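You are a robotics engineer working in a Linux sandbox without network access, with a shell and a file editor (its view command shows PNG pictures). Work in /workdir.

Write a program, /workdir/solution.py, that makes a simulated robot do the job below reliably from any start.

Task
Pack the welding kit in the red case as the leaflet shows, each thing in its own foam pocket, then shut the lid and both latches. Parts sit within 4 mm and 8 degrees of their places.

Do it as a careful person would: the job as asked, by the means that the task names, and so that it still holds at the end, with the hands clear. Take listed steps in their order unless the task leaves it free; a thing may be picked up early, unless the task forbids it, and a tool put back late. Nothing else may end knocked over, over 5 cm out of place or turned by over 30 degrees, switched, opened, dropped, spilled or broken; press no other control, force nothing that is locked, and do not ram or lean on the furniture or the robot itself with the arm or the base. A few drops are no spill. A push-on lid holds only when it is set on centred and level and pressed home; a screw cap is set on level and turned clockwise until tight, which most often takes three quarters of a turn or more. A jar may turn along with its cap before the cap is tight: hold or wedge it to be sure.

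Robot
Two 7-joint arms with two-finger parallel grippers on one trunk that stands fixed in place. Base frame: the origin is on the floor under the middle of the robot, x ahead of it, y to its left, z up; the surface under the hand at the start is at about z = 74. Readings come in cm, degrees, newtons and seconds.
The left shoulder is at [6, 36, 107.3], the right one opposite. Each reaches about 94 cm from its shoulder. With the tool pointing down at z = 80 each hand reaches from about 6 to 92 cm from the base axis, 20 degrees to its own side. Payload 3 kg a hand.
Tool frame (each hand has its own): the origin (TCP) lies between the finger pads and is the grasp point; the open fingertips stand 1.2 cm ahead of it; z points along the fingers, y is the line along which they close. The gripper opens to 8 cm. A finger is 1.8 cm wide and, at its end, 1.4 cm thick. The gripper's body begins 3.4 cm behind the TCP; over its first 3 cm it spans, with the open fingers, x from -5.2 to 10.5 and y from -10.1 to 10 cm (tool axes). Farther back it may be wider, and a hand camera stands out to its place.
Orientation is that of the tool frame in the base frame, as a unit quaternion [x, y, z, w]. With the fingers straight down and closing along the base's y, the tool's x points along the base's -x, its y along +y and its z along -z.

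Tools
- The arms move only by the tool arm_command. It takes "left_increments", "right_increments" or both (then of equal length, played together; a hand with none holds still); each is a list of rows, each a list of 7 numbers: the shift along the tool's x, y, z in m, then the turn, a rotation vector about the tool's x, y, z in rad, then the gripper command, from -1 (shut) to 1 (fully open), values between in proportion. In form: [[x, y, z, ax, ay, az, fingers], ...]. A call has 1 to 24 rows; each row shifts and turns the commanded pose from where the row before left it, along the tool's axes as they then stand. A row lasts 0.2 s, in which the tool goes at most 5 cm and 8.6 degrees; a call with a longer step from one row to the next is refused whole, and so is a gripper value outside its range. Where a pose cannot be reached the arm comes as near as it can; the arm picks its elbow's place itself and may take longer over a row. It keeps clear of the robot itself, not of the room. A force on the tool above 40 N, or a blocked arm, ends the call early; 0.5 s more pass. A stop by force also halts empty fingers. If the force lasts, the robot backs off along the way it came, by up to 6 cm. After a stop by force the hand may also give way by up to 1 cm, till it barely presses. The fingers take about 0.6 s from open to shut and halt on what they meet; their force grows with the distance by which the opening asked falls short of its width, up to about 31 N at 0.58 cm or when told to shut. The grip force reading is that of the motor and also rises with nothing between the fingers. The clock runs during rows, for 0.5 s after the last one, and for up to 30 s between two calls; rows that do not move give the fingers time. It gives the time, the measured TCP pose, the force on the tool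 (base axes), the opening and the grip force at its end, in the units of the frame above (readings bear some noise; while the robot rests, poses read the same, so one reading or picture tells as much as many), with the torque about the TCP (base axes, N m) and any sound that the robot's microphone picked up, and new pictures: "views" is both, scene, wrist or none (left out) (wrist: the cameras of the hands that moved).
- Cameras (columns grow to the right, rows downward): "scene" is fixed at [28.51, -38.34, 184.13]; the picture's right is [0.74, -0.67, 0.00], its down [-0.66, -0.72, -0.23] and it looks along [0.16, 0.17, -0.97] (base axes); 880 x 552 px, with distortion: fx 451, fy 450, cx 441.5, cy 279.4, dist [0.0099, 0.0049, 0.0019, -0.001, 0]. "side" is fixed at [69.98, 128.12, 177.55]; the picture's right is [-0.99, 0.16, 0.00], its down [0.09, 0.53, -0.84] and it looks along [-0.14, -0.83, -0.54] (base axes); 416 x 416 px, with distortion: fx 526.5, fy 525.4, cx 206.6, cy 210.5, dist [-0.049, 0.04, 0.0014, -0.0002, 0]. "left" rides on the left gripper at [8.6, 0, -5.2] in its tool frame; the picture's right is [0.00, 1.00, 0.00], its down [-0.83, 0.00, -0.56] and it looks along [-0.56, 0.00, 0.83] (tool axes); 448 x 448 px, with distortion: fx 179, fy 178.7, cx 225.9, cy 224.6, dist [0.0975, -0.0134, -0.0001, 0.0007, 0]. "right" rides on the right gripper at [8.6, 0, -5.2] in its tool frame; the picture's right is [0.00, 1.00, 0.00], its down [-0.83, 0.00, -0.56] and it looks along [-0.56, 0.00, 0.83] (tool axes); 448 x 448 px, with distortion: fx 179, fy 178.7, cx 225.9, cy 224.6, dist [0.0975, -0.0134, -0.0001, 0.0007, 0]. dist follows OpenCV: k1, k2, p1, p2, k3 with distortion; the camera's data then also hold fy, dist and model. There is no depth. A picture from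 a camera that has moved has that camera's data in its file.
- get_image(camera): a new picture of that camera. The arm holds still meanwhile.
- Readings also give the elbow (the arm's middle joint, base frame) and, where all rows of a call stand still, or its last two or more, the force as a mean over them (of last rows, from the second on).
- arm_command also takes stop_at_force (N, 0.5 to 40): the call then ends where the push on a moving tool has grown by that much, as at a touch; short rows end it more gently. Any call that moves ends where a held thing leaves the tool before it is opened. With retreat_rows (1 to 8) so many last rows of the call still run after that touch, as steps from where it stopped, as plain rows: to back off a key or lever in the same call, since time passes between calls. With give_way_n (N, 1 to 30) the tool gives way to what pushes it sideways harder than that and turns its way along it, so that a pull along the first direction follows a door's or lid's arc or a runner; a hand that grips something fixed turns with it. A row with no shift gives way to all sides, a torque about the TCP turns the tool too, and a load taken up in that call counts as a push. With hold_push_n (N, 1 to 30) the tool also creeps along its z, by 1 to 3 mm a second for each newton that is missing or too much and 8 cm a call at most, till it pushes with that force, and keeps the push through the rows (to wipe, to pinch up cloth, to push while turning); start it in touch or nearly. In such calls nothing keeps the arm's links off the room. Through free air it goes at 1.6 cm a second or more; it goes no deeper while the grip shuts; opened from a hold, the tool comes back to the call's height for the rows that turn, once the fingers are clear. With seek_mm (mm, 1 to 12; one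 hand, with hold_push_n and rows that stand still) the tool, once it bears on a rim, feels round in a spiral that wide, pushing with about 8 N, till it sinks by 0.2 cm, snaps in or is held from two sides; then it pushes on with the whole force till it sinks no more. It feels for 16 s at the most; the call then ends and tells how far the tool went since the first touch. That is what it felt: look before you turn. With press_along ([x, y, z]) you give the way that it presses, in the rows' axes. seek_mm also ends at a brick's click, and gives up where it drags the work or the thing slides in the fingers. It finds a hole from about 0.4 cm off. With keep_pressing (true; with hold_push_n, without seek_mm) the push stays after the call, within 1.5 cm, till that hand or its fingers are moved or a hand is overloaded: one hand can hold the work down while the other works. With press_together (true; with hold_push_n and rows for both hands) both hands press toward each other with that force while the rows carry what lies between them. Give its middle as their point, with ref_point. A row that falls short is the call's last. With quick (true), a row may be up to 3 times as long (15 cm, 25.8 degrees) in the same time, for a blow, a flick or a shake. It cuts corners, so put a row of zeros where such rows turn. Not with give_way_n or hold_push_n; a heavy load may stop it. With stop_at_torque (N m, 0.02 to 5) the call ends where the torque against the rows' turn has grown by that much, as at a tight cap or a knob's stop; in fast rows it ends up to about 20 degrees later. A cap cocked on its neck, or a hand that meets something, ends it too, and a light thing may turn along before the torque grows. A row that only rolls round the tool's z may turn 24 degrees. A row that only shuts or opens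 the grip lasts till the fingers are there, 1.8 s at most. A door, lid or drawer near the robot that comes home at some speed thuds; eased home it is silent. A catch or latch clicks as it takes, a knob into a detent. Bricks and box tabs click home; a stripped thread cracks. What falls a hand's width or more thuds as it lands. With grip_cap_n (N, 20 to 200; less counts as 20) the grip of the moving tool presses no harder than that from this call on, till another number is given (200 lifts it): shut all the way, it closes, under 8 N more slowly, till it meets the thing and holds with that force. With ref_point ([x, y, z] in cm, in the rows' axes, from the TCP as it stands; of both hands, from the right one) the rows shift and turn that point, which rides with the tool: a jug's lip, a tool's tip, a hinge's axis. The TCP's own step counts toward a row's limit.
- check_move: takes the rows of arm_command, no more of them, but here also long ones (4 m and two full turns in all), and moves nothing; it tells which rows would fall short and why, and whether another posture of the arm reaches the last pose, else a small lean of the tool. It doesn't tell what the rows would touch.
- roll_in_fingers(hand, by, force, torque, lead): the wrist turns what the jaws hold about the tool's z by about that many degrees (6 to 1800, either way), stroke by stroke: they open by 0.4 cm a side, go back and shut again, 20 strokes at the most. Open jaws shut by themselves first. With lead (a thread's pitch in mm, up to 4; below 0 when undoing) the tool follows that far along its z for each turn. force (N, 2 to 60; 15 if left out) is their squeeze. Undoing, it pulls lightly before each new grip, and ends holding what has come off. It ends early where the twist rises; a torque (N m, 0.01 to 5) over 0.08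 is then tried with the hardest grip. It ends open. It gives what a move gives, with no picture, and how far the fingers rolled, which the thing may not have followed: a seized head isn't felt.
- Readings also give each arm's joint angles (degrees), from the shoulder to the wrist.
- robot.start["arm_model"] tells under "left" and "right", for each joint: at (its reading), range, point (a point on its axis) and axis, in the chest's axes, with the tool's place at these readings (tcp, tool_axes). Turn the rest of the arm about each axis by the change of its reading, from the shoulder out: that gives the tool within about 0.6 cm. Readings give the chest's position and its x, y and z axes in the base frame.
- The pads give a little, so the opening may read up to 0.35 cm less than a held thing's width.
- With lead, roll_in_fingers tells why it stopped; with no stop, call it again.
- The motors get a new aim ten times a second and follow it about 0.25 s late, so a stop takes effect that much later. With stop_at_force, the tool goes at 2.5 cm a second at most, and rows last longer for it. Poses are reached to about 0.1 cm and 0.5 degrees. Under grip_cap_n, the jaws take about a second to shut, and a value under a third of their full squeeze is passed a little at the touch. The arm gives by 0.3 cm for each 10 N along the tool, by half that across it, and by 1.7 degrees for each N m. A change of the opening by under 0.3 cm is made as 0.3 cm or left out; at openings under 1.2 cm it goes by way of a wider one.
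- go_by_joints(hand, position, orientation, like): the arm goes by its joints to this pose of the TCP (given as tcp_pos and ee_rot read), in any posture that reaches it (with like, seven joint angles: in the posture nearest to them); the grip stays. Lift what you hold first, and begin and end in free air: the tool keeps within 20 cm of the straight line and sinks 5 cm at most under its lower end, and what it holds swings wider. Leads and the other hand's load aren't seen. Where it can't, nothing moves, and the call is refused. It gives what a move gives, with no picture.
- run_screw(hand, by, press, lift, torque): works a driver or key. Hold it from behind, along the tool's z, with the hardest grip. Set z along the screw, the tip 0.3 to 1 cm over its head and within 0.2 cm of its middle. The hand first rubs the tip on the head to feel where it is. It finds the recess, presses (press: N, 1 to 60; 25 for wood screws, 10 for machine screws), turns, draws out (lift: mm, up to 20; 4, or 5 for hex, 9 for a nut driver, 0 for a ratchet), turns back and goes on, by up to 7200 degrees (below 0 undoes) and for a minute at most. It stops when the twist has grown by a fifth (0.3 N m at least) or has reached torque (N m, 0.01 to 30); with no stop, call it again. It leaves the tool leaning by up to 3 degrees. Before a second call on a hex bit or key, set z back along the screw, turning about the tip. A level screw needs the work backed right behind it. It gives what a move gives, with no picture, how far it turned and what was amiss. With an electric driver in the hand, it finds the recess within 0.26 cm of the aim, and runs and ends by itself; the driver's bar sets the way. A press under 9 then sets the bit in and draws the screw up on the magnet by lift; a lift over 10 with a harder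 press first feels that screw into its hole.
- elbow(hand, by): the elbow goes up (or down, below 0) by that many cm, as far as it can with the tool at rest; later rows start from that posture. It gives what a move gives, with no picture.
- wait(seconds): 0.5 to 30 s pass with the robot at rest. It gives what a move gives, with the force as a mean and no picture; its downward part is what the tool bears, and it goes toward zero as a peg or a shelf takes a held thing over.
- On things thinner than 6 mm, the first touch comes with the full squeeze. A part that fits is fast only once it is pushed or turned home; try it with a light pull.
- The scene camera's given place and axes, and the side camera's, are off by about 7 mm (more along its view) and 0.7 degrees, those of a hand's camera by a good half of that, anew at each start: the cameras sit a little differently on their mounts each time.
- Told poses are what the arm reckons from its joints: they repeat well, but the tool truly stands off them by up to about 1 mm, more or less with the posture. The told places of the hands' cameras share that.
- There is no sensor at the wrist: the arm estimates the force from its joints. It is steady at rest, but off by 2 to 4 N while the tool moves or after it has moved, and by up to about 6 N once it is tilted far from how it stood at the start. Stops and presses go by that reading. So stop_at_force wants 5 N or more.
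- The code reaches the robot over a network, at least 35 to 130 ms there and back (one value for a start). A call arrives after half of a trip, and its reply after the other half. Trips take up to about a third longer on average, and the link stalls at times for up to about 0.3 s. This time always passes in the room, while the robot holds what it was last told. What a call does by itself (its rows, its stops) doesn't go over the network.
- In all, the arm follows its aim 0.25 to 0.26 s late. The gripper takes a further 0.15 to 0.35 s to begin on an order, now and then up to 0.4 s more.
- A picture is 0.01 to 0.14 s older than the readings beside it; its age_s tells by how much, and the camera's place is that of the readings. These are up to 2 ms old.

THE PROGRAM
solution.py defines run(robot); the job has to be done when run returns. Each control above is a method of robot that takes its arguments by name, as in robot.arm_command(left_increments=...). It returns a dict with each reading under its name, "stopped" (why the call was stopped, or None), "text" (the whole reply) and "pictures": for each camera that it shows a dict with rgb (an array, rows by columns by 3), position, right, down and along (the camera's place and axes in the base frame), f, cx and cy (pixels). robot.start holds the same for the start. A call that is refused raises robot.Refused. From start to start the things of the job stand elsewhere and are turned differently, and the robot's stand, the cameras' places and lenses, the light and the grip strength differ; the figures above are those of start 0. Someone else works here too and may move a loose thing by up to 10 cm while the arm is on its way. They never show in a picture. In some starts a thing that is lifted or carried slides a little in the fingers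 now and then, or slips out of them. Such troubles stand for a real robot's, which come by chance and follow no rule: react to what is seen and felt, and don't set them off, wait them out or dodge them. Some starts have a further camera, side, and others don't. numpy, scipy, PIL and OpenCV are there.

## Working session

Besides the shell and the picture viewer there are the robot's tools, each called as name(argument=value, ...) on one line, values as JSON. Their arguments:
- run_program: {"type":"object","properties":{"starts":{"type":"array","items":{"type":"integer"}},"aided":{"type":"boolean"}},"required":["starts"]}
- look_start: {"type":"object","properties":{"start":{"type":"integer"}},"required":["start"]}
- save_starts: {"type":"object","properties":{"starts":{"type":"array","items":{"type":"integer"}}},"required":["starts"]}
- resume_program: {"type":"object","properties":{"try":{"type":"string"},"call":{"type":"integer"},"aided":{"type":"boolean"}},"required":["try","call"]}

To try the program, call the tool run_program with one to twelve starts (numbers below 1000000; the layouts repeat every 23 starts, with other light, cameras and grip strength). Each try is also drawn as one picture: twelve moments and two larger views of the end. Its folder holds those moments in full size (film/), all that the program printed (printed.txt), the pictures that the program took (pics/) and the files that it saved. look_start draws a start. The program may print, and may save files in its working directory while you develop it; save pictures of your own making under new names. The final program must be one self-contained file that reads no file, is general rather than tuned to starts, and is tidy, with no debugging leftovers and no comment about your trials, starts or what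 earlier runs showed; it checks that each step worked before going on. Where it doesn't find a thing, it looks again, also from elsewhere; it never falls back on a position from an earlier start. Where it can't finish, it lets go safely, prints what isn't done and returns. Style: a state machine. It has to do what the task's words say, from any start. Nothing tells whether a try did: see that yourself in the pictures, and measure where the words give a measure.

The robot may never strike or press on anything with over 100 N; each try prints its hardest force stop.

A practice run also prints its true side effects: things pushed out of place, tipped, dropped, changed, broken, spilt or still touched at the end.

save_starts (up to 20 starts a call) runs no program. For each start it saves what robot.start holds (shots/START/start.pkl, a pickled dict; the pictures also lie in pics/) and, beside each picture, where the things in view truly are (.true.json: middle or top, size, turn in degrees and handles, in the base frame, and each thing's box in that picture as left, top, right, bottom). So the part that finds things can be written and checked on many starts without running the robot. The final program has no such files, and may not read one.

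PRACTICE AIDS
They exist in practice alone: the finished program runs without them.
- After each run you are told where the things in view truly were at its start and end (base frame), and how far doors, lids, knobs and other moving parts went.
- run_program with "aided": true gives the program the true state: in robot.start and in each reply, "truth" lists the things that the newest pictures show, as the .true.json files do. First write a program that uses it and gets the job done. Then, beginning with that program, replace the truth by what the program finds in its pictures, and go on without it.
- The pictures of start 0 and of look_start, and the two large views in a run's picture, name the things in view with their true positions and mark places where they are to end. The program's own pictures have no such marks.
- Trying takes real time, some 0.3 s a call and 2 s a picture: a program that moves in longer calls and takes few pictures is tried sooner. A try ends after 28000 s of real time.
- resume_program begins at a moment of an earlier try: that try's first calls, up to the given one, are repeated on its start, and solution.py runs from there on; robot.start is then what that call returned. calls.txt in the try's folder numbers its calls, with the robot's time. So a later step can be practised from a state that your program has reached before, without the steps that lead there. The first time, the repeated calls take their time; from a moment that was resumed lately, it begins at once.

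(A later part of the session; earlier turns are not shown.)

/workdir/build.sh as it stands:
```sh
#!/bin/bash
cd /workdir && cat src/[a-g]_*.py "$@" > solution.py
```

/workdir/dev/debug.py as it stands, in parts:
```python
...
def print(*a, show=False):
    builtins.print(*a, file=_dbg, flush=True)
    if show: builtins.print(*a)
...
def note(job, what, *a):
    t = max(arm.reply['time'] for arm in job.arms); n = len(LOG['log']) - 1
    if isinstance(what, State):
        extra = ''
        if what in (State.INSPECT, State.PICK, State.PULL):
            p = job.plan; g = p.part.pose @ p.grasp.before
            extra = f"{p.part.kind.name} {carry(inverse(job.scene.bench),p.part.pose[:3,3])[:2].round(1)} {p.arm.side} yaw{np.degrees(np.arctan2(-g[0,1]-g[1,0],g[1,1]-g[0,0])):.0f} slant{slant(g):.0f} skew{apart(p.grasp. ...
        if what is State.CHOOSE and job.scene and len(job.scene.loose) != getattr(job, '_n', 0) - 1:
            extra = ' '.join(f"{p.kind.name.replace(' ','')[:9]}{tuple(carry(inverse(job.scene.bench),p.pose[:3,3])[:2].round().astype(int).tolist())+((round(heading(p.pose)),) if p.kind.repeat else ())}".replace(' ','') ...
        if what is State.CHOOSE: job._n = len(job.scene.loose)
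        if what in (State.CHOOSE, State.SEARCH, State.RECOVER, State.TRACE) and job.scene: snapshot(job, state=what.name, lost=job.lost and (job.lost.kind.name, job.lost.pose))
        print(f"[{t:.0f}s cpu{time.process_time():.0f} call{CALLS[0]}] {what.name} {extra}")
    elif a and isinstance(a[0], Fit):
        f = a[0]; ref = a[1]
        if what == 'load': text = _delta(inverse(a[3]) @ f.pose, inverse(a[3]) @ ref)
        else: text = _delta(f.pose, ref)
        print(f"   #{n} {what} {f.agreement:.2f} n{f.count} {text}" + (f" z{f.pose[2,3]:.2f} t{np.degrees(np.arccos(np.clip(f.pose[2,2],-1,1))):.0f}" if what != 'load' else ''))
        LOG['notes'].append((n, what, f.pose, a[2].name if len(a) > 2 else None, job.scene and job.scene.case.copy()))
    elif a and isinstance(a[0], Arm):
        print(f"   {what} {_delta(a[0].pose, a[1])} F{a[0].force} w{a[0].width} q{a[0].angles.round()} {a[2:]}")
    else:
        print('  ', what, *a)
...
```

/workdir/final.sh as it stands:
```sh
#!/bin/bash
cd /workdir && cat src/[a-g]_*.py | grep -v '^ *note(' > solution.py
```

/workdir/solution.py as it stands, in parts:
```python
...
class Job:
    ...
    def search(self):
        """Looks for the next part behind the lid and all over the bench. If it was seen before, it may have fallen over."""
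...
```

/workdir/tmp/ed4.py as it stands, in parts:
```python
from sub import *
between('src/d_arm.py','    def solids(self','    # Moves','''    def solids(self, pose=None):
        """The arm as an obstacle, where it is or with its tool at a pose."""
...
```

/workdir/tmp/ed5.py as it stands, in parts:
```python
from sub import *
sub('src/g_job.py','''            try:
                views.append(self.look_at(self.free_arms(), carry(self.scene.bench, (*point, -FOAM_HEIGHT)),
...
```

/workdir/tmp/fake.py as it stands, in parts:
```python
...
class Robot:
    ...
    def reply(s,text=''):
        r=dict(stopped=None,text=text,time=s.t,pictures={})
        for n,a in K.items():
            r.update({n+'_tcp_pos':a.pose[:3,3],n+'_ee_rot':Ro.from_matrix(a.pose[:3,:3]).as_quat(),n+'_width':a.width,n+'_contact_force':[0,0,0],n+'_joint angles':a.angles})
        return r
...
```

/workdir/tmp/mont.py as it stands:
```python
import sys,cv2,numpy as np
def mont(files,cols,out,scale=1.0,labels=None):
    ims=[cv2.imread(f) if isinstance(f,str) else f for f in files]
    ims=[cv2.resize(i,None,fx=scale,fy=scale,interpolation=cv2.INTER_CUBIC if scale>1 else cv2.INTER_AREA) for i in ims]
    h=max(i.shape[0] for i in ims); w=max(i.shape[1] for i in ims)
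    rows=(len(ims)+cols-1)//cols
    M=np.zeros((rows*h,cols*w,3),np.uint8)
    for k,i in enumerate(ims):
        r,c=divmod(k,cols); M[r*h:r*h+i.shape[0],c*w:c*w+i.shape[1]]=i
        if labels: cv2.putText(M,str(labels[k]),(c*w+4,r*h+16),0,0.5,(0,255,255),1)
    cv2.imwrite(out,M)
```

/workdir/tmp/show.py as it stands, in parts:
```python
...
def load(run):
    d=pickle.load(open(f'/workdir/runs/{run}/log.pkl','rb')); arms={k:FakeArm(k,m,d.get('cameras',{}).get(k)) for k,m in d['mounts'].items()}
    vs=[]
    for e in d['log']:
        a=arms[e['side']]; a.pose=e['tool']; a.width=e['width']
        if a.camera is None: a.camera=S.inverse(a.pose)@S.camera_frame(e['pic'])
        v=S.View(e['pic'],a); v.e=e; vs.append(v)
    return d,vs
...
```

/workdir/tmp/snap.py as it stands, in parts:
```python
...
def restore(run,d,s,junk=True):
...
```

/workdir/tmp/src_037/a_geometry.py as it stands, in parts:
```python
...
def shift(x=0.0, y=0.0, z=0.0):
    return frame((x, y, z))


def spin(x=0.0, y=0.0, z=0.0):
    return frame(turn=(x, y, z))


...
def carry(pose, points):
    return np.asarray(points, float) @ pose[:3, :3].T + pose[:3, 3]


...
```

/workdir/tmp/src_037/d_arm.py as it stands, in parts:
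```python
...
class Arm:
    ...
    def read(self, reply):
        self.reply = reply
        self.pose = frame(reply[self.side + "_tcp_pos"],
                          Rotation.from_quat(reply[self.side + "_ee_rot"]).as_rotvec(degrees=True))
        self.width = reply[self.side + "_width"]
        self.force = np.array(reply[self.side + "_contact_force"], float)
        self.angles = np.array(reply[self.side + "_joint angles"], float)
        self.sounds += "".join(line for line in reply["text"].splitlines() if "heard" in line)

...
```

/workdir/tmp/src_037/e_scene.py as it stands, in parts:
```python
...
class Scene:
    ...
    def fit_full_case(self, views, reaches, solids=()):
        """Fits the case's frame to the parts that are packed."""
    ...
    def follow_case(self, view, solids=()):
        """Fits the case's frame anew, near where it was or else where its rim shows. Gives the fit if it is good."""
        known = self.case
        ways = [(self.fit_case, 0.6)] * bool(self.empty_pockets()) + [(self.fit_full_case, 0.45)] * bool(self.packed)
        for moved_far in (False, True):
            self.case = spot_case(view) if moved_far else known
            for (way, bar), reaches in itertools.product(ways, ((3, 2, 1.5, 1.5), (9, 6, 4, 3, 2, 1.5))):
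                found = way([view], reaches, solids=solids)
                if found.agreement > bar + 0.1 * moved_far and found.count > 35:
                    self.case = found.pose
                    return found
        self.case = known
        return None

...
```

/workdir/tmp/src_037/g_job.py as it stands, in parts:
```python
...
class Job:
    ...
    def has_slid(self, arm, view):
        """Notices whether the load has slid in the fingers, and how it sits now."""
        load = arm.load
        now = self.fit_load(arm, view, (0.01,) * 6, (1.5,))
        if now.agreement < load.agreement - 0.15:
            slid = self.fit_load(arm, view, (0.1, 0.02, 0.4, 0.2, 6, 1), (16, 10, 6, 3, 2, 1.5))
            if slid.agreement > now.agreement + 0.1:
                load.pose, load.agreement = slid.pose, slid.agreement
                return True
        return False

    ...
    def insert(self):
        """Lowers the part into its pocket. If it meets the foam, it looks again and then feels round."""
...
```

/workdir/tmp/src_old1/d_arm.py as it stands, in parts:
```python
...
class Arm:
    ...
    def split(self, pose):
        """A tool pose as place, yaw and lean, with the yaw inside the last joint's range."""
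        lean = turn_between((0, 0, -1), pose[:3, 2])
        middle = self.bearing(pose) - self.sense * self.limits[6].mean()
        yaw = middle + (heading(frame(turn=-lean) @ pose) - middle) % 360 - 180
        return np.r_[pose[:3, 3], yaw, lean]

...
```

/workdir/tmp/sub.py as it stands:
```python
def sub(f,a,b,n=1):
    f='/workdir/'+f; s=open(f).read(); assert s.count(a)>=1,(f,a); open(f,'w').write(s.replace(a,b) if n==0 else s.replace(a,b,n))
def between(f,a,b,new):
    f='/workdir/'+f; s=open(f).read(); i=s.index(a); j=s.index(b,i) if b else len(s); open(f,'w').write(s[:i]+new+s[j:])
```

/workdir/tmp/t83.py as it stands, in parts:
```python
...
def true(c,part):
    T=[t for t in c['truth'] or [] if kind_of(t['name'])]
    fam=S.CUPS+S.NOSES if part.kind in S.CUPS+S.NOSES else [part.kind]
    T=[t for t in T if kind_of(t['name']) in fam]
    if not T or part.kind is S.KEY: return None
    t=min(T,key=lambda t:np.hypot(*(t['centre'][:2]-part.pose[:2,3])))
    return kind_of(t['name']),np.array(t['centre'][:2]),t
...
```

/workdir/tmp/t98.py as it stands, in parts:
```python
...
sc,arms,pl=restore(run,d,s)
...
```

```bash
cd /workdir; python - <<'E'
import sys; sys.path.insert(0,'tmp')
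from sub import sub
sub('src/g_job.py','if slid.agreement > now.agreement + 0.1:','if slid.agreement > now.agreement + 0.1 and slid.count > 0.7 * now.count:')
E
for d in runs/03[4678]_*; do echo -n "$(basename $d | cut -c10-): "; awk '/ REVIEW/{on=1} on && / case /{printf "%s ", $3}' $d/debug.txt; echo -n "| "; done; echo; echo low case fits; grep -H ' case 0\.[0-6]' runs/03[467]_*/debug.txt | awk '{print $4}' | sort | uniq -c | head -30; cat src/c_vision.py
```

```text
116: 0.48 0.54 0.50 0.51 | 117: 0.51 0.57 0.53 0.52 | 118: 0.56 0.56 0.51 | 119: 0.59 0.61 0.62 | 120: 0.61 0.63 | 123: 0.63 0.66 | 124: | 125: 0.64 0.62 | 131: 0.62 0.59 0.55 | 133: 0.51 0.63 | 135: 0.57 0.56 0.62 | 136: 0.60 0.61 0.58 | 124: 0.56 0.66 | 138: 0.51 0.54 0.55 0.63 | 144: 0.67 0.64 | 145: 0.59 0.65 | 149: | 150: 0.57 0.54 0.56 0.60 | 151: 0.61 0.62 0.58 0.59 0.68 | 152: 0.61 0.78 | 153: 0.60 0.60 0.54 | 155: 0.55 0.63 | 157: 0.56 0.65 0.55 0.51 | 158: 0.53 0.62 | 162: 0.64 0.64 | 163: 0.53 0.51 | 164: 0.55 0.55 0.53 | 165: 0.63 0.57 | 166: | 169: 0.57 0.55 0.54 0.57 | 171: 0.59 0.62 | 172: 0.57 0.61 0.57 0.66 | 177: 0.56 0.52 0.57 0.54 0.47 | 179: 0.55 0.57 | 182: 0.66 0.59 | 183: 0.60 0.53 | 166: 0.59 0.58 0.53 | 
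low case fits
      1 0.47
      1 0.48
      1 0.50
      7 0.51
      2 0.52
      6 0.53
      6 0.54
      9 0.55
      8 0.56
     10 0.57
      3 0.58
      6 0.59
      6 0.60
      9 0.61
     10 0.62
      8 0.63
      4 0.64
      4 0.65
      5 0.66
      2 0.67
      2 0.68
      1 0.69

# ---------------------------------------------------------------------------- pictures

def camera_frame(picture):
    axes = np.array([picture["right"], picture["down"], picture["along"]], float).T
    return frame(picture["position"], Rotation.from_matrix(axes).as_rotvec(degrees=True))


def step_of(change, contrast):
    """How much of a change of colour is of the expected kind."""
    return (change * contrast[..., :3]).sum(-1) + np.abs(change.mean(-1)) * contrast[..., 3]


class View:
    """A hand camera's picture, balanced so that the grey of the bench is about 1."""

    def __init__(self, picture, arm):
        self.arm, self.tool = arm, arm.pose
        self.cover = moved(arm.pose, PALM + fingers(arm.width))
        self.focal = np.array([picture["f"], picture.get("fy", picture["f"])], float)
        self.centre = np.array([picture["cx"], picture["cy"]], float)
        self.lens = picture.get("dist", [0] * 5)
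        image = np.asarray(picture["rgb"], np.float32)
        pixels = image[:image.shape[0] * 3 // 5:4, ::4].reshape(-1, 3)
        plain = pixels[(np.ptp(pixels, axis=1) < 0.3 * pixels.max(1)) & (pixels.max(1) > 50)]
        self.image = cv2.GaussianBlur(image / np.median(plain if len(plain) > 50 else pixels + 1, 0), (0, 0), 0.6)

    @property
    def pose(self):
        return self.tool @ self.arm.camera @ self.arm.mount

    @property
    def eye(self):
        return self.pose[:3, 3]

    def project(self, points, pose=None):
        pose = self.pose if pose is None else pose
        local = (points - pose[:3, 3]) @ pose[:3, :3]
        x, y = np.moveaxis(np.clip(local[..., :2] / np.maximum(local[..., 2:], 1e-3), -1.6, 1.6), -1, 0)
        k1, k2, p1, p2, k3 = self.lens
        r = x * x + y * y
        gain = 1 + r * (k1 + r * (k2 + r * k3))
        bent = [x * gain + 2 * p1 * x * y + p2 * (r + 2 * x * x), y * gain + 2 * p2 * x * y + p1 * (r + 2 * y * y)]
        return np.stack(bent, -1) * self.focal + self.centre

    def sample(self, pixels):
        pixels = pixels.astype(np.float32)
        return cv2.remap(self.image, pixels[..., 0], pixels[..., 1], cv2.INTER_CUBIC, None, cv2.BORDER_REPLICATE)

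    def sees(self, points, solids=(), grow=0.15):
        pixels = self.project(points)
        inside = ((pixels > 5) & (pixels < np.array(self.image.shape[1::-1]) - 6)).all(-1)
        inside &= (points - self.eye) @ self.pose[:3, 2] > 2
        inside[inside] = ~(hidden(self.cover, self.eye, points[inside], 0.3)
                           | hidden(solids, self.eye, points[inside], grow))
        return inside

    def light(self, points, solids):
        """How light it is where these points show; not a number if they are hidden."""
        points = points[self.sees(points, solids)]
        return np.median(self.sample(self.project(points[None]))) if len(points) else np.nan

    def across(self, points, along, out):
        """The way out across each edge in the picture."""
        pixels = self.project(points)
        across = unit(self.project(points + 0.01 * along) - pixels)[:, ::-1] * (1, -1)
        return across * np.sign(((self.project(points + 0.01 * out) - pixels) * across).sum(1, keepdims=True) + 1e-12)

    def edges(self, points, along, out, contrast, reach):
        """Looks across each model edge, up to reach pixels, for the strongest step of its contrast.

        Gives where that lies, the way across the edge and how clear the step is, from 0 to 1.
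        """
        pixels, across = self.project(points), self.across(points, along, out)
        tangent = across[:, ::-1] * (1, -1)
        offsets = np.arange(-round(reach * 4) - 4, round(reach * 4) + 5) / 4
        lines = pixels[:, None] + offsets[:, None] * across[:, None]
        colours = sum(self.sample(lines + side * tangent[:, None]) for side in (-1, 0, 1)) / 3
        steps = step_of(colours[:, 6:] - colours[:, :-6], contrast[:, None])
        best, rows = steps[:, 1:-1].argmax(1) + 1, np.arange(len(points))
        before, peak, after = (steps[rows, best + k] for k in (-1, 0, 1))
        clear = np.clip(peak / (colours.mean((1, 2)) + 0.15) / 0.04 - 0.4, 0, 1) * (peak >= np.maximum(before, after))
        offset = offsets[best + 3] + (clear > 0) * (after - before) / (8 * np.abs(2 * peak - before - after) + 1e-9)
        return pixels + offset[:, None] * across, across, clear


def adjust(misses, weights, start, doubt, scale):
    """The values near zero, within their doubt, that make the misses (pixels) small; outliers count little."""
    values = start.copy()
    for _ in range(3):
        miss = misses(values)
        slopes = np.stack([(misses(values + step) - miss) / 1e-3 for step in np.eye(len(values)) * 1e-3], 1)
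        weighted = slopes.T * weights / (1 + (miss / scale) ** 2) ** 2
        values -= np.linalg.solve(weighted @ slopes + np.diag(doubt ** -2), weighted @ miss + values / doubt ** 2)
    return values


@dataclass
class Fit:
    """A fitted frame, the share of the edges in view that agree with it, and how many were in view."""
    pose: np.ndarray
    agreement: float = 0.0
    count: int = 0

    def merit(self, bar=0.3):
        return (self.agreement - bar) * self.count


def fit(views, model, pose, doubt, reaches, solids=(), axes=np.eye(4), arm=None):
    """Fits a thing's frame to the edges of its model, and the mount of an arm's camera if one is given.

    The doubt tells how far the thing may be shifted along the axes, and turned about them.
    """
    pivot = axes.copy()
    pivot[:3, 3] = pose[:3, 3]
    rest = inverse(pivot) @ pose
    doubt = np.r_[doubt, [0.3] * 3 + [0.5] * 3 if arm else []]
    values = np.r_[np.zeros(6), np.r_[arm.mount[:3, 3], turn_of(arm.mount)] if arm else []]

    def placed(v):
        return pivot @ frame(v[:3], v[3:6]) @ rest

    def misses(v):
        now, mount = placed(v), frame(v[6:9], v[9:]) if arm else None
        return np.concatenate([
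            ((view.project(carry(now, points), view.tool @ arm.camera @ mount if arm else None) - found) * across).sum(1)
            for view, points, found, across, _ in matches])

    for reach in reaches:
        pose, matches = placed(values), []
        for view in views:
            edges = model(carry(inverse(pose), view.eye))
            points, along, out, contrast = (column[view.sees(carry(pose, edges[0]), solids)] for column in edges)
            if len(points):
                matches.append((view, points, *view.edges(
                    carry(pose, points), along @ pose[:3, :3].T, out @ pose[:3, :3].T, contrast, reach)))
        if not matches:
            return Fit(pose)
        clear = np.concatenate([match[-1] for match in matches])
        values = adjust(misses, 2 * clear, values, doubt, max(0.6, reach / 2))
        if arm:
            arm.mount = frame(values[6:9], values[9:])
    play = 0.025 if len({view.arm for view in views}) == 1 else 0.06
    slack = np.concatenate([0.3 + play * view.focal[0] / np.linalg.norm(carry(pose, points) - view.eye, axis=1)
                            for view, points, *_ in matches])
    return Fit(placed(values), np.mean(clear * np.clip(2 - np.abs(misses(values)) / slack, 0, 1)), len(clear))


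def slide(views, model, pose, reach, solids=()):
    """The frame shifted on the level, by up to reach, to where its model's edges show best; and how well."""
    shifts = plane_points(np.eye(4), *[np.linspace(-reach, reach, 15)] * 2, 0).reshape(-1, 1, 3)
    scores = [np.zeros((len(shifts), 10))]
    for view in views:
        edges = carry_edges(pose, model(carry(inverse(pose), view.eye)))
        points, along, out, contrast = (column[view.sees(edges[0], solids)][::2] for column in edges)
        if len(points):
            pixels, across = view.project(points + shifts), view.across(points, along, out)
            inner, outer = view.sample(pixels - 1.3 * across), view.sample(pixels + 1.3 * across)
            scores.append(np.clip(step_of(outer - inner, contrast) / ((outer + inner).mean(-1) + 0.3) / 0.08, -0.5, 1))
    scores = np.hstack(scores).mean(1)
    return shift(*shifts[scores.argmax(), 0]) @ pose, scores.max()


def plane_points(pose, xs, ys, z):
    return carry(pose, np.stack([*np.meshgrid(xs, ys), np.full((len(ys), len(xs)), z)], -1))


def redness(colours):
    red, green, blue = np.moveaxis(colours, -1, 0)
    return np.clip(((red - np.maximum(green, blue)) / (red + 0.1) - 0.25) * 5, 0, 1) * (green < 1.4 * blue + 0.05)


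def spot_case(view):
    """The case's frame, roughly, from its red rim."""
    cell = 0.3
    xs, ys = np.arange(0, 100, cell), np.arange(-80, 50, cell)
    points = plane_points(np.eye(4), xs, ys, BENCH_HEIGHT + FOAM_HEIGHT + RIM)
    red = (redness(view.sample(view.project(points))) * view.sees(points)).astype(np.float32)
    span = np.arange(-90, 91) * cell
    best = (-np.inf, None)
    for yaw in np.arange(-45, 46, 1.5):
        local = np.abs(plane_points(spin(z=-yaw), span, span, 0))
        inset = np.minimum(11.5 - local[..., 0], 19 - local[..., 1])
        rim, within = np.abs(inset) < 0.3, (inset > 1.2) & (inset < 3)
        match = cv2.filter2D(red, -1, (rim / rim.sum() - within / within.sum()).astype(np.float32),
                             borderType=cv2.BORDER_CONSTANT)
        row, column = np.unravel_index(match.argmax(), match.shape)
        if match.max() > best[0]:
            best = match.max(), frame((xs[column], ys[row], BENCH_HEIGHT + FOAM_HEIGHT), (0, 0, yaw))
    return best[1]


class TopView:
    """The views merged into one picture from above, sharp at a height over the bench."""

    CELL = 0.2

    def __init__(self, views, bench, height, solids):
        xs, ys = np.arange(-21.2, 46, self.CELL), np.arange(-45, 58, self.CELL)
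        points = plane_points(bench, xs, ys, height - FOAM_HEIGHT)
        total, weights = np.zeros(points.shape), np.full(points.shape[:2], 1e-12)
        for view in views:
            far = np.linalg.norm(view.eye - points, axis=-1)
            steep = (view.eye[2] - points[..., 2]) / far
            seen = (steep > 0.45) & (far < 42)
            seen[seen] = view.sees(points[seen], solids)
            weight = seen * steep ** 10 / far ** 2
            total += weight[..., None] * view.sample(view.project(points))
            weights += weight
        self.points, self.seen, self.yaw = points, weights > 1e-9, heading(bench)
        closest = ndimage.distance_transform_edt(~self.seen, return_distances=False, return_indices=True)
        shades = np.log(np.maximum(total / weights[..., None], 0) + 0.1)[tuple(closest)].astype(np.float32)
        self.light = shades.mean(-1)
        self.tint = (shades - self.light[..., None]) @ np.exp(np.radians([0, 120, 240]) * 1j)

    def showing(self, colour):
        """How strongly each cell shows a colour."""
        if colour in HUES:
            hue, spread_of_hue = HUES[colour]
            off = np.angle(self.tint * np.exp(-1j * np.radians(hue)), deg=True)
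            return np.minimum(np.abs(self.tint), 0.7) * np.exp(-(off / spread_of_hue) ** 2)
        return self.light * (-1 if colour in ("dark", "hole") else 1) - 0.5 * np.abs(self.tint)

    def match(self, kind, yaw):
        """How well the kind's colours match at each cell, with its frame over that cell and turned by yaw."""
        cells = int((kind.radius + 3) / self.CELL)
        points = plane_points(np.eye(4), *[np.arange(-cells, cells + 1) * self.CELL] * 2, 0)
        tops = np.array([solid.moved(spin(z=yaw)).met(np.array([0, 0, 1e3]), points) for solid in kind.solids])
        colours = np.where(np.isfinite(tops.min(0)), np.array([s.colour for s in kind.solids])[tops.argmin(0)], "")
        scores = []
        for colour in kind.colours:
            inside = (colours == colour) | (colours == "hole") & (colour == "dark")
            if inside.any():
                around = ndimage.binary_dilation(inside, iterations=2 if kind.radius < 1.5 else 4) & ~inside
                scores.append(cv2.filter2D(self.showing(colour).astype(np.float32), -1,
                                           (inside / inside.sum() - around / around.sum()).astype(np.float32)))
        return np.prod(np.maximum(scores, 0), axis=0) ** (1 / len(scores))

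    def guesses(self, kind, free, count):
        """Frames in which a part of that kind may stand, at up to count places among the free cells."""
        yaws = np.arange(0, kind.repeat or 1, 10)
        scores = np.array([self.match(kind, yaw) for yaw in yaws])
        best = scores.max(0) * (self.seen & free)
        rows, columns = np.nonzero((best == ndimage.maximum_filter(best, 13)) & (best > 0.02))
        for k in np.argsort(-best[rows, columns])[:count]:
            by_yaw = scores[:, rows[k], columns[k]]
            peaks = (by_yaw >= np.maximum(np.roll(by_yaw, 1), np.roll(by_yaw, -1))) & (by_yaw > 0.85 * by_yaw.max())
            for yaw in yaws[peaks][np.argsort(-by_yaw[peaks])[:4]]:
                yield frame((*self.points[rows[k], columns[k], :2], BENCH_HEIGHT), (0, 0, self.yaw + yaw))


class EdgeGrid:
    """For a grid of points round a place: how clearly each view shows an edge there, by its way and contrast."""

    WAYS = circle(16)[:, :2].astype(np.float32)

    def __init__(self, views, kind, place, reach):
        self.views, self.kind = views, kind
        self.cell = np.clip(kind.size / 9, 0.22, 0.5)
        self.margin = int(kind.size / self.cell) + 2
        lines = [np.arange(-self.margin, size / self.cell + self.margin) * self.cell for size in (2 * reach, 2 * reach, 8.5)]
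        grid = np.stack(np.meshgrid(*lines, indexing="ij"), -1) + (*(place[:2] - reach), BENCH_HEIGHT)
        self.points = grid[(slice(self.margin, -self.margin),) * 3]
        self.place, self.steps = self.points.mean((0, 1, 2)), {}
        for view in views:
            seen = view.sees(grid)
            columns, rows = np.moveaxis(np.rint(view.project(grid) * seen[..., None]).astype(int), -1, 0)
            for contrast in {CONTRASTS[solid.colour] for solid in (*kind.solids, *kind.faint) if solid.colour}:
                self.steps[view, contrast] = [image[rows, columns] * seen for image in self.step_images(view, contrast)]

    def step_images(self, view, contrast):
        """For each way across an edge, how clearly a step of that contrast shows near each pixel."""
        slopes = np.stack([cv2.Sobel(view.image, -1, *order) / 4 for order in ((1, 0), (0, 1))], 2)
        slopes = slopes @ np.add(contrast[:3], contrast[3] / 3) / (view.image.mean(-1, keepdims=True) + 0.15)
        along = np.moveaxis(unit(slopes) @ self.WAYS.T, -1, 0)
        clear = np.clip(np.linalg.norm(slopes, axis=-1) / 0.1 - 0.4, 0, 1)
        clear = clear * np.clip(((np.abs(along) if contrast[3] else along) - 0.82) / 0.1, 0, 1)
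        width = 2 * round(0.5 * self.cell * view.focal[0] / np.linalg.norm(view.eye - self.place)) + 1
        near = np.array([cv2.GaussianBlur(cv2.dilate(image, np.ones((width, width))), (0, 0), width / 3) for image in clear])
        return (100 * (near - near.mean(0))).astype(np.int8)

    def match(self, turn):
        """How well the part's edges show with its middle at each point and the part turned so."""
        total, count = np.zeros(self.points.shape[:3], np.int16), 10
        pose = shift(*self.place) @ turn @ shift(*-self.kind.middle)
        for view in self.views:
            edges = carry_edges(pose, self.kind.edges(carry(inverse(pose), view.eye), True))
            points, along, out, contrasts = (column[::len(column) // 30 + 1] for column in edges)
            ways = (view.across(points, along, out) @ self.WAYS.T).argmax(1)
            corners = np.rint((points - self.place) / self.cell).astype(int) + self.margin
            for (x, y, z), (xe, ye, ze), way, contrast in zip(corners, corners + total.shape, ways, contrasts):
                total += self.steps[view, tuple(contrast)][way][x:xe, y:ye, z:ze]
            count += len(points)
        return total / np.float32(count)

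    def guesses(self, solids):
        """Frames in which the part may lie on the solids, the likeliest first."""
        kind, gaps, found = self.kind, distance(solids, self.points), []
        free = (gaps > 0.7 * kind.half.min() - 0.3) & (gaps < kind.size + 1.5)
        step = np.clip(90 / kind.size, 6, 22.5) if kind.repeat else 15
        for up, yaw in itertools.product(sphere(step, kind.topple), np.arange(0, kind.repeat or 1, step)):
            turn = frame(turn=turn_between((0, 0, 1), up)) @ spin(z=yaw)
            scores = self.match(turn) * free
            for _ in range(3):
                best = np.unravel_index(scores.argmax(), scores.shape)
                found.append((scores[best], shift(*self.points[best]) @ turn @ shift(*-kind.middle)))
                scores[tuple(slice(max(0, k - 6), k + 7) for k in best)] = 0
        return [pose for _, pose in sorted(found, key=lambda guess: -guess[0])]
```

```bash
cd /workdir; ./build.sh dev/debug.py; cd tmp; cat show.py | head -30; cat > t111.py <<'E'
from snap import *
from show import load
import re,glob
rng=np.random.default_rng(0)
for run in sys.argv[1:]:
    d,vs=load(run); L=open(f'/workdir/runs/{run}/debug.txt').read(); L=L[L.index(' REVIEW'):]
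    ids=[int(x) for x in re.findall(r'#(\d+) case',L)]
    s=d['snaps'][-1]; sc,arms,pl=restore(run,d,s)
    sc.packed={p:sc.packed.get(p,p.pose) for p in S.POCKETS}; true=s['case']
    for i in ids[-1:]:
        v=vs[i]; good=[];bad=[]
        for k in range(24):
            r=rng.uniform(0,1)**2*4; a=rng.uniform(0,6.3)
            sc.case=S.shift(r*np.cos(a),r*np.sin(a))@true@S.spin(z=rng.normal()*r)
            for reaches in ((3,2,1.5,1.5),(9,6,4,3,2,1.5)):
                f=sc.fit_full_case([v],reaches); off=max(np.linalg.norm((S.carry(f.pose,p)-S.carry(true,p))[:2]) for p in ((-12,11,0),(-12,-11,0)))
                (good if off<0.35 else bad).append((round(f.agreement,2),round(off,1)))
        print(run,i,'good',min(good)[0],max(good)[0],len(good),'bad',[(float(a),float(b)) for a,b in sorted(bad)[-4:]],flush=True)
E
OMP_NUM_THREADS=1 python t111.py 037_start177 037_start163 037_start162 034_start116 > o1.txt & OMP_NUM_THREADS=1 python t111.py 036_start152 036_start151 037_start164 036_start157; wait; cat o1.txt
```

```text
import sys,pickle,numpy as np,cv2,itertools
sys.path.insert(0,'/workdir'); sys.path.insert(0,'/workdir/tmp')
import solution as S
from mont import mont
def canvas(v,crop=None,sc=2,gain=125):
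    H,W=v.image.shape[:2]; x0,y0,x1,y1=[int(round(t)) for t in (crop or (0,0,W,H))]
    im=np.clip(v.image*gain,0,255).astype(np.uint8)[:,:,::-1]
    im=cv2.copyMakeBorder(im,300,300,300,300,0)[y0+300:y1+300,x0+300:x1+300]
    return cv2.resize(im,None,fx=sc,fy=sc,interpolation=cv2.INTER_CUBIC),(x0,y0,sc)
def dots(cv,uv,col=(0,255,255),r=1):
    im,(x0,y0,sc)=cv
    for p in (np.reshape(uv,(-1,2))-(x0,y0)+.5)*sc-.5:
        cv2.circle(im,(int(p[0]*16),int(p[1]*16)),int(r*16),col,-1,cv2.LINE_AA,4)
def outl(cv,v,solids,step=.5,col=(0,255,255),r=.8):
    for s in solids:
        p=s.outline(v.eye,step)[0]
        if len(p):
            ok=(p-v.eye)@v.pose[:3,2]>1; dots(cv,v.project(p[ok]),col,r)
class FakeArm:
    def __init__(s,side,mount,camera): s.side=side; s.mount=mount; s.camera=camera
def load(run):
    d=pickle.load(open(f'/workdir/runs/{run}/log.pkl','rb')); arms={k:FakeArm(k,m,d.get('cameras',{}).get(k)) for k,m in d['mounts'].items()}
    vs=[]
    for e in d['log']:
        a=arms[e['side']]; a.pose=e['tool']; a.width=e['width']
        if a.camera is None: a.camera=S.inverse(a.pose)@S.camera_frame(e['pic'])
        v=S.View(e['pic'],a); v.e=e; vs.append(v)
    return d,vs
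def overlay(v,kind,pose,size=420,gain=125,pad=12,solids=()):
    e=kind.edges(S.carry(S.inverse(pose),v.eye)); P=S.carry(pose,e[0]); ok=v.sees(P,solids)
036_start152 147 good 0.17 0.78 20 bad [(0.18, 1.3), (0.21, 0.4), (0.21, 0.5), (0.22, 0.6)]
036_start151 152 good 0.2 0.68 19 bad [(0.16, 3.2), (0.17, 1.6), (0.17, 2.4), (0.23, 1.3)]
037_start164 154 good 0.23 0.53 19 bad [(0.2, 0.6), (0.21, 0.8), (0.26, 0.5), (0.27, 0.7)]
036_start157 148 good 0.28 0.52 10 bad [(0.24, 0.7), (0.25, 0.8), (0.27, 0.9), (0.31, 0.5)]
037_start177 150 good 0.14 0.48 20 bad [(0.18, 2.7), (0.2, 1.5), (0.22, 0.8), (0.22, 2.4)]
037_start163 146 good 0.47 0.52 18 bad [(0.17, 1.1), (0.17, 1.9), (0.18, 1.0), (0.27, 0.6)]
037_start162 125 good 0.23 0.67 19 bad [(0.23, 0.6), (0.23, 0.9), (0.27, 0.5), (0.39, 0.5)]
034_start116 155 good 0.25 0.52 9 bad [(0.22, 1.0), (0.25, 0.5), (0.26, 0.5), (0.29, 0.5)]
```

```bash
cd /workdir; sed -i 's/\[(self.fit_full_case, 0.45)\]/[(self.fit_full_case, 0.37)]/' src/e_scene.py; ./build.sh dev/debug.py; time bash tmp/allfeas.sh 2>&1 | cut -c1-220 | tail -40
```

```text
L0 r-11/20 l11/12 tapmea(-16,-24)rt15 stafoo(16,16)rLt8s48 key(25,1)rLt28 38
L1 r-11/12 l11/12 medcup(24,11)rLt15 stafoo(26,-9)rLt28s48 26
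L2 r-11/12 l11/12 key(21,-17)rLt0 20
L3 r-11/12 l11/12 medcup(18,21)lLt0 cou(24,27)lLt40 tapmea(28,-13)rLt40s15 stafoo(28,6)lLt46s20 key(20,-27)rt15 31
L4 r-11/12 l11/12 mar(31,-4)rLt28s48 key(19,-25)rLt8 24
L5 r-11/12 l11/12 mar(26,-9)lLt28s20 stafoo(19,18)lLt0 key(18,-25)rLt8 30
L6 r-11/12 l11/12 mar(-5,-22)rt10 stafoo(19,14)lLt0 key(28,-15)rLt28s35 29
L7 r-11/12 l11/12 larcup(19,13)lLt0 mar(35,-9)rLt52 PULL[-4.1 -5.7] stafoo(11,49)lt22s20 key(26,7)rLt15 57
L8 r-11/12 l11/12 medcup(17,22)lLt0 stafoo(23,30)lt0s20 22
L9 r-11/20 l11/12 key(22,-16)rLt22 21
L10 r-11/12 l11/12 mednos(18,19)lLt8 tapmea(22,-33)rt8 mar(29,-16)rLt28s20 stafoo(27,16)lLt22s35 key(27,5)rLt40 30
L11 r-11/12 l11/12 stafoo(23,12)rLt8 key(19,-14)rLt8 23
L12 r-11/12 l11/12 medcup(19,12)lLt0 key(19,-8)rLt8 29
L13 r-11/20 l11/12 smacup(29,18)rLt40 cou(20,22)rLt0 mar(25,-15)rLt46 stafoo(27,0)rLt40 key(20,-28)rLt0 37
L14 r-11/12 l11/12 mar(-4,-21)rt0 PULL[-3.6 -1.8] stafoo(28,18)lLt46s58 key(29,-10)rLt28 61
L15 r-11/12 l11/12 stafoo(29,15)rLt52s48 key(27,4)rLt15 22
L16 r-11/12 l11/12 mar(22,-16)rLt8s20 stafoo(28,15)lLt28s58 23
L17 r-11/12 l11/12 stafoo(24,-1)lLt22s35 stafoo(22,10)lLt8 19
L18 r-11/12 l11/12 bol(21,21)lLt8 key(22,-22)rLt28 32
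L19 r-11/12 l11/12 cou(17,22)lLt0 bol(25,25)lLt40 mar(24,-11)rLt28s58 stafoo(18,40)lt0s48 stafoo(24,10)rLt15 40
L20 r-11/20 l11/12 medcup(21,16)lLt8 bol(-17,-1)rt34 tapmea(-18,-16)rt28 mar(25,-12)rLt22s35 stafoo(21,7)rLt0s20 39
L21 r-11/12 l11/12 medcup(24,24)lLt15 key(28,-3)rLt22 20
L22 r-11/12 l11/12 larcup(22,22)lLt8 mar(25,-8)rLt22 stafoo(18,11)rLt0s20 26
real	5m51.322s
user	11m7.749s
sys	0m10.701s
```

```bash
cd /workdir; ./final.sh; python -m pyflakes solution.py 2>&1 | head; python - <<'E'
import ast,re
src=open('/workdir/solution.py').read(); t=ast.parse(src)
names=set()
for n in ast.walk(t):
    if isinstance(n,(ast.FunctionDef,ast.ClassDef)): names.add(n.name)
    if isinstance(n,ast.Assign):
        for x in n.targets:
            for y in ast.walk(x):
                if isinstance(y,ast.Name): names.add(y.id)
                if isinstance(y,ast.Attribute): names.add(y.attr)
    if isinstance(n,ast.AnnAssign): names.add(n.target.id)
    if isinstance(n,(ast.Import,ast.ImportFrom)): names|={a.asname or a.name for a in n.names}
    if isinstance(n,ast.arg): names.add(n.arg)
print([n for n in names if len(re.findall(r'\b'+n+r'\b',src))<2])
print('long lines',[(i+1,len(l)) for i,l in enumerate(src.split('\n')) if len(l)>130])
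print([l for l in src.split('\n') if re.search(r'note\(|truth|open\(|pickle|TODO|debug|trial|start \d',l)])
E
sed -n 1,262p solution.py
```

```text
python3.13: No module named pyflakes
['inspect', 'find_case', 'recover', '__post_init__', 'review', 'insert', 'survey', 'force', 'calibrate', 'trace', 'choose', 'check']
long lines [(1262, 131), (1277, 135), (1864, 135)]
[]
"""Packs the pipe welding kit into its case, shuts the lid and closes both latches.

Lengths are in cm and angles in degrees. A frame is a 4 x 4 matrix. The case's frame lies in
the middle of the foam's top, with x toward the hinge and z up. A part's frame lies under its
middle as it stands in its pocket.
"""
import itertools
from collections import Counter
from contextlib import suppress
from dataclasses import dataclass, replace
from enum import Enum, auto
from functools import lru_cache

import cv2
import numpy as np
from scipy import ndimage
from scipy.sparse.csgraph import dijkstra
from scipy.spatial.distance import cdist
from scipy.spatial.transform import Rotation


# ---------------------------------------------------------------------------- geometry

def frame(at=(0, 0, 0), turn=(0, 0, 0)):
    """The frame at a point, turned by a rotation vector."""
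    result = np.eye(4)
    result[:3, :3] = cv2.Rodrigues(np.radians(np.asarray(turn, float)))[0]
    result[:3, 3] = at
    return result


def shift(x=0.0, y=0.0, z=0.0):
    return frame((x, y, z))


def spin(x=0.0, y=0.0, z=0.0):
    return frame(turn=(x, y, z))


def inverse(pose):
    return np.linalg.inv(pose)


def carry(pose, points):
    return np.asarray(points, float) @ pose[:3, :3].T + pose[:3, 3]


def unit(vectors):
    return vectors / np.maximum(np.linalg.norm(vectors, axis=-1, keepdims=True), 1e-9)


def turn_of(pose):
    return Rotation.from_matrix(pose[:3, :3]).as_rotvec(degrees=True)


def bearing(way):
    return np.degrees(np.arctan2(way[1], way[0]))


def heading(pose):
    return bearing(pose[:, 0])


def level(pose, height):
    """The frame set upright at a height."""
    return frame((*pose[:2, 3], height), (0, 0, heading(pose)))


def slant(pose):
    """The angle between a frame's z and the vertical, up or down."""
    return np.degrees(np.arccos(min(1.0, abs(pose[2, 2]))))


def apart(a, b):
    """The distance and the angle between two frames."""
    return np.linalg.norm(a[:3, 3] - b[:3, 3]), np.linalg.norm(turn_of(inverse(a) @ b))


def nearest(poses, pose):
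    """The number of the frame that lies nearest to a given one."""
    return int(np.argmin([apart(other, pose)[0] for other in poses]))


def turned(pose, turn):
    """The frame turned about its own origin by a rotation vector in the outer axes."""
    return frame(pose[:3, 3], turn) @ shift(*-pose[:3, 3]) @ pose


def turn_between(a, b):
    """The shortest rotation vector that takes the direction a to b."""
    axis = np.cross(a, np.add(b, (1e-7, 0, 0)))
    return unit(axis) * np.degrees(np.arctan2(np.linalg.norm(axis), np.dot(a, b)))


def tool(at, yaw=0.0, lean=(0, 0, 0)):
    """A tool pose with the fingers down. At yaw 0 its camera is on the robot's side."""
    return frame(at, lean) @ spin(z=yaw) @ spin(y=180)


def circle(count):
    angles = np.arange(count) * 2 * np.pi / count
    return np.c_[np.cos(angles), np.sin(angles), np.zeros(count)]


def sphere(step, limit=180):
    """Directions about step apart, up to an angle from z."""
    return np.vstack([circle(max(1, round(360 * np.sin(tilt) / step))) * np.sin(tilt) + (0, 0, np.cos(tilt))
                      for tilt in np.radians(np.arange(0, limit + 1, step))])


def spread(low, high, step):
    """The middles of equal stretches, none longer than step, from low to high."""
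    count = max(1, int(np.ceil((high - low) / step)))
    return low + (np.arange(count) + 0.5) * (high - low) / count


@dataclass
class Solid:
    """A box, or a cylinder about its frame's z."""
    pose: np.ndarray
    half: np.ndarray
    round: bool = False
    colour: str = ""

    def moved(self, pose):
        return replace(self, pose=pose @ self.pose)

    def local(self, points):
        return (points - self.pose[:3, 3]) @ self.pose[:3, :3]

    def distance(self, points):
        local = np.abs(self.local(points))
        x, y, z = local[..., 0], local[..., 1], local[..., 2] - self.half[2]
        x, y = (np.hypot(x, y) - self.half[0], -np.inf) if self.round else (x - self.half[0], y - self.half[1])
        return (np.sqrt(np.maximum(x, 0) ** 2 + np.maximum(y, 0) ** 2 + np.maximum(z, 0) ** 2)
                + np.minimum(np.maximum(np.maximum(x, y), z), 0))

    def met(self, eye, points, grow=0.0):
        """Where each ray enters, as a share of the way from eye to its point, else infinity."""
        start = self.local(eye)
        way = self.local(points) - start + 1e-9
        half = np.maximum(self.half + grow, 1e-3)
        a, b = (-half - start) / way, (half - start) / way
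        enter, leave = np.minimum(a, b).max(-1), np.maximum(a, b).min(-1)
        if self.round:
            square = way[..., 0] ** 2 + way[..., 1] ** 2
            middle = -(way[..., :2] @ start[:2]) / square
            depth = middle ** 2 - (start[:2] @ start[:2] - half[0] ** 2) / square
            reach = np.sqrt(np.maximum(depth, 0))
            enter, leave = np.maximum(enter, middle - reach), np.minimum(leave, middle + reach)
        return np.where((enter < leave) & (leave > 0), enter, np.inf)

    def shell(self, step):
        """Points all over the surface."""
        lines = [np.linspace(-h, h, int(np.ceil(2 * h / step)) + 1) for h in self.half]
        if self.round:
            ring = circle(max(8, int(2 * np.pi * self.half[0] / step))) * self.half[0]
            points = np.vstack([ring + (0, 0, z) for z in lines[2]])
        else:
            points = np.stack(np.meshgrid(*lines), -1).reshape(-1, 3)
            points = points[np.isclose(np.abs(points), self.half).any(1)]
        return carry(self.pose, points)

    def sections(self):
        """The directions in which flat fingers hold it, each with points where they bear, brought to its middle."""
        turn, points = self.pose[:3, :3], self.local(self.shell(0.2))
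        found = [(sign * axis, 1 - axis) for axis in np.eye(3)[2 * self.round:] for sign in (-1, 1)]
        if self.round:
            found += [(normal, (0, 0, 1)) for normal in carry(spin(z=bearing(turn[2])), circle(24))]
        return [(turn @ normal, carry(self.pose, points * kept)) for normal, kept in found]

    def outline(self, eye, step):
        """Points on the outline as seen from eye: their places, tangents and outward ways."""
        eye, half, axes, found = self.local(eye), self.half, np.eye(3), []
        if self.round:
            ring = circle(max(12, int(2 * np.pi * half[0] / step)))
            side_seen = ring @ eye > half[0]
            for sign in (-1, 1):
                rim = ring[side_seen != (sign * eye[2] > half[2])]
                found.append((rim * half[0] + sign * half[2] * axes[2], np.cross(axes[2], rim),
                              rim + sign * axes[2]))
            off = np.hypot(eye[0], eye[1])
            for sign in (-1, 1) if off > half[0] else ():
                angle = np.arctan2(eye[1], eye[0]) + sign * np.arccos(half[0] / off)
                out = np.array([np.cos(angle), np.sin(angle), 0])
                points = out * half[0] + spread(-half[2], half[2], step)[:, None] * axes[2]
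                found.append((points, points * 0 + axes[2], points * 0 + out))
        else:
            for k, a, b in itertools.product(range(3), (-1, 1), (-1, 1)):
                i, j = (k + 1) % 3, (k + 2) % 3
                if (a * eye[i] > half[i]) != (b * eye[j] > half[j]):
                    out = a * axes[i] + b * axes[j]
                    points = out * half + spread(-half[k], half[k], step)[:, None] * axes[k]
                    found.append((points, points * 0 + axes[k], points * 0 + out))
        points, along, out = (np.vstack(column) for column in zip(*found or [np.zeros((3, 0, 3))]))
        return carry(self.pose, points), along @ self.pose[:3, :3].T, out @ self.pose[:3, :3].T


def box(x0, x1, y0, y1, z0, z1, colour=""):
    low, high = np.array([x0, y0, z0], float), np.array([x1, y1, z1], float)
    return Solid(frame((low + high) / 2), np.abs(high - low) / 2, False, colour)


def rod(start, end, radius, colour=""):
    start, end = np.asarray(start, float), np.asarray(end, float)
    half = np.array([radius, radius, np.linalg.norm(end - start) / 2])
    return Solid(frame((start + end) / 2, turn_between((0, 0, 1), end - start)), half, True, colour)


def disc(radius, z0, z1, colour="", x=0.0, y=0.0):
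    return rod((x, y, z0), (x, y, z1), radius, colour)


def moved(pose, solids):
    return [solid.moved(pose) for solid in solids]


def distance(solids, points):
    """How far each point is from the nearest of the solids."""
    return np.min([solid.distance(points) for solid in solids], axis=0)


def cloud(solids, step):
    return np.vstack([solid.shell(step) for solid in solids])


class Skin:
    """The points of a surface, gathered in patches so that far ones are ruled out quickly."""

    def __init__(self, points, cell):
        patch = np.unique(np.floor(points / cell), axis=0, return_inverse=True)[1].ravel()
        sizes = np.bincount(patch)
        self.points = np.array([np.resize(points[patch == k], (sizes.max(), 3)) for k in range(len(sizes))])
        self.middles = (self.points.min(1) + self.points.max(1)) / 2
        self.radii = np.linalg.norm(self.points - self.middles[:, None], axis=-1).max(1)
        self.middle = (points.min(0) + points.max(0)) / 2
        self.radius = np.linalg.norm(points - self.middle, axis=1).max()

    def clearance(self, solids, poses, enough):
        """For each pose, how far the surface stays from the solids, up to enough."""
        least = np.full(len(poses), float(enough))
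        turns, places = poses[:, :3, :3].transpose(0, 2, 1), poses[:, None, :3, 3]
        middle, middles = self.middle @ turns + places[:, 0], self.middles @ turns + places
        centres, sizes = np.array([(solid.pose[:3, 3], solid.half) for solid in solids]).transpose(1, 0, 2)
        gaps = cdist(centres, middle).min(1, initial=np.inf) - np.linalg.norm(sizes, axis=1) - self.radius
        for solid in itertools.compress(solids, gaps < enough):
            near = np.flatnonzero((solid.distance(middle) - self.radius < least) & (least > -0.5))
            rows, patches = np.nonzero(solid.distance(middles[near]) - self.radii < least[near, None])
            if len(rows):
                points = self.points[patches] @ turns[near[rows]] + places[near[rows]]
                np.minimum.at(least, near[rows], solid.distance(points).min(1))
        return least


def hidden(solids, eye, points, grow=0.0, share=1.0):
    """Which of the points the solids hide from the eye."""
    result = np.zeros(points.shape[:-1], bool)
    for solid in solids:
        result |= solid.met(eye, points, grow) < share
    return result
```

```bash
cd /workdir; python - <<'E'
import sys; sys.path.insert(0,'tmp')
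from sub import sub
sub('src/d_arm.py','''        self.force = np.array(reply[self.side + "_contact_force"], float)
''','')
sub('dev/debug.py','F{a[0].force}',"F{np.array(a[0].reply[a[0].side+'_contact_force'])}")
E
grep -n '\.force' src/* tmp/fake*.py | head; awk 'length>125{print FILENAME":"FNR": "$0}' src/*
```

```text
src/b_models.py:103:              "pale": (-0.33, -0.33, -0.33, 0), "metal": (0, 0, 0, 1), "blue": (0.6, 0.3, -0.9, 0), "yellow": (-0.3, -0.3, 0.6, 0),
src/d_arm.py:126:         skins = [(poses, cls.BODY[side], 0.3), (poses + aside, cls.FINGER, 0), ((poses - aside) @ spin(z=180), cls.FINGER, 0)]
src/e_scene.py:57:         packed = [moved(self.case @ pose, pocket.kind.solids) for pocket, pose in self.packed.items() if pocket is not without]
src/e_scene.py:72:         return (4 * (distance(moved(self.case, [FOAM]), below) < 2) + 20 * ((x < -19) | (y < -43)) + 0.5 * np.maximum(z - 5, 0)
src/e_scene.py:164:         return [solid for solid in self.fixtures() if solid.colour != "foam"] + self.things() + moved(self.case, [POCKET_FLOOR])
src/e_scene.py:180:             if len(near) < 36 / reach and min(angles, default=180) > 13 and distance(solids, carry(pose, kind.shell)).min() > -0.8:
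src/e_scene.py:195:             fits = sorted((found for found in fits if found.agreement > 0.35), key=lambda found: found.merit(0.2 + 0.012 * off(found)))
src/f_plan.py:473:                     ends = {(pick.arm, pick.hold, pick.grasp): cost for cost, pick in self.picks(part, options, holds, poses[-1])}
src/f_plan.py:514:         bounds = moved(scene.bench, [box(-40, -20.6, -60, 150, -5, 5), box(10, 48, -27, 27, -5, 5), box(-40, 48, 46, 90, -5, 5)])
src/f_plan.py:534:                 pocket, options = next(pocket for pocket in self.scene.empty_pockets() if pocket.kind is kind), plain_grasps(kind)
src/f_plan.py:535:                 next_grasps = {hand: [grasp for grasp, (cost, _) in zip(options, self.insertions(hand, options, pocket, 0.12, without))
src/f_plan.py:610:                 good = (good & (arm.room_in(postures, solids, 0) > 0.05)).reshape(-1, len(leans)) & (leans < 87 - angles[:, None])
src/g_job.py:320:         views = self.look_round(self.free_arms(), place, ((22, 0, 0), (17, 0, 34), (17, 90, 30), (17, 180, 30), (17, -90, 30)))
src/g_job.py:328:             found = max(scene.find_tumbled(near, kind, middle, 1.5) + [scene.fit_tumbled(near, kind, guess.pose)], key=Fit.merit)
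src/g_job.py:456:         aslant = self.look_at([arm], carry(self.scene.case @ pocket.pose, (0, 0, 2)), 11 + 0.8 * pocket.kind.radius, oblique=20)
```

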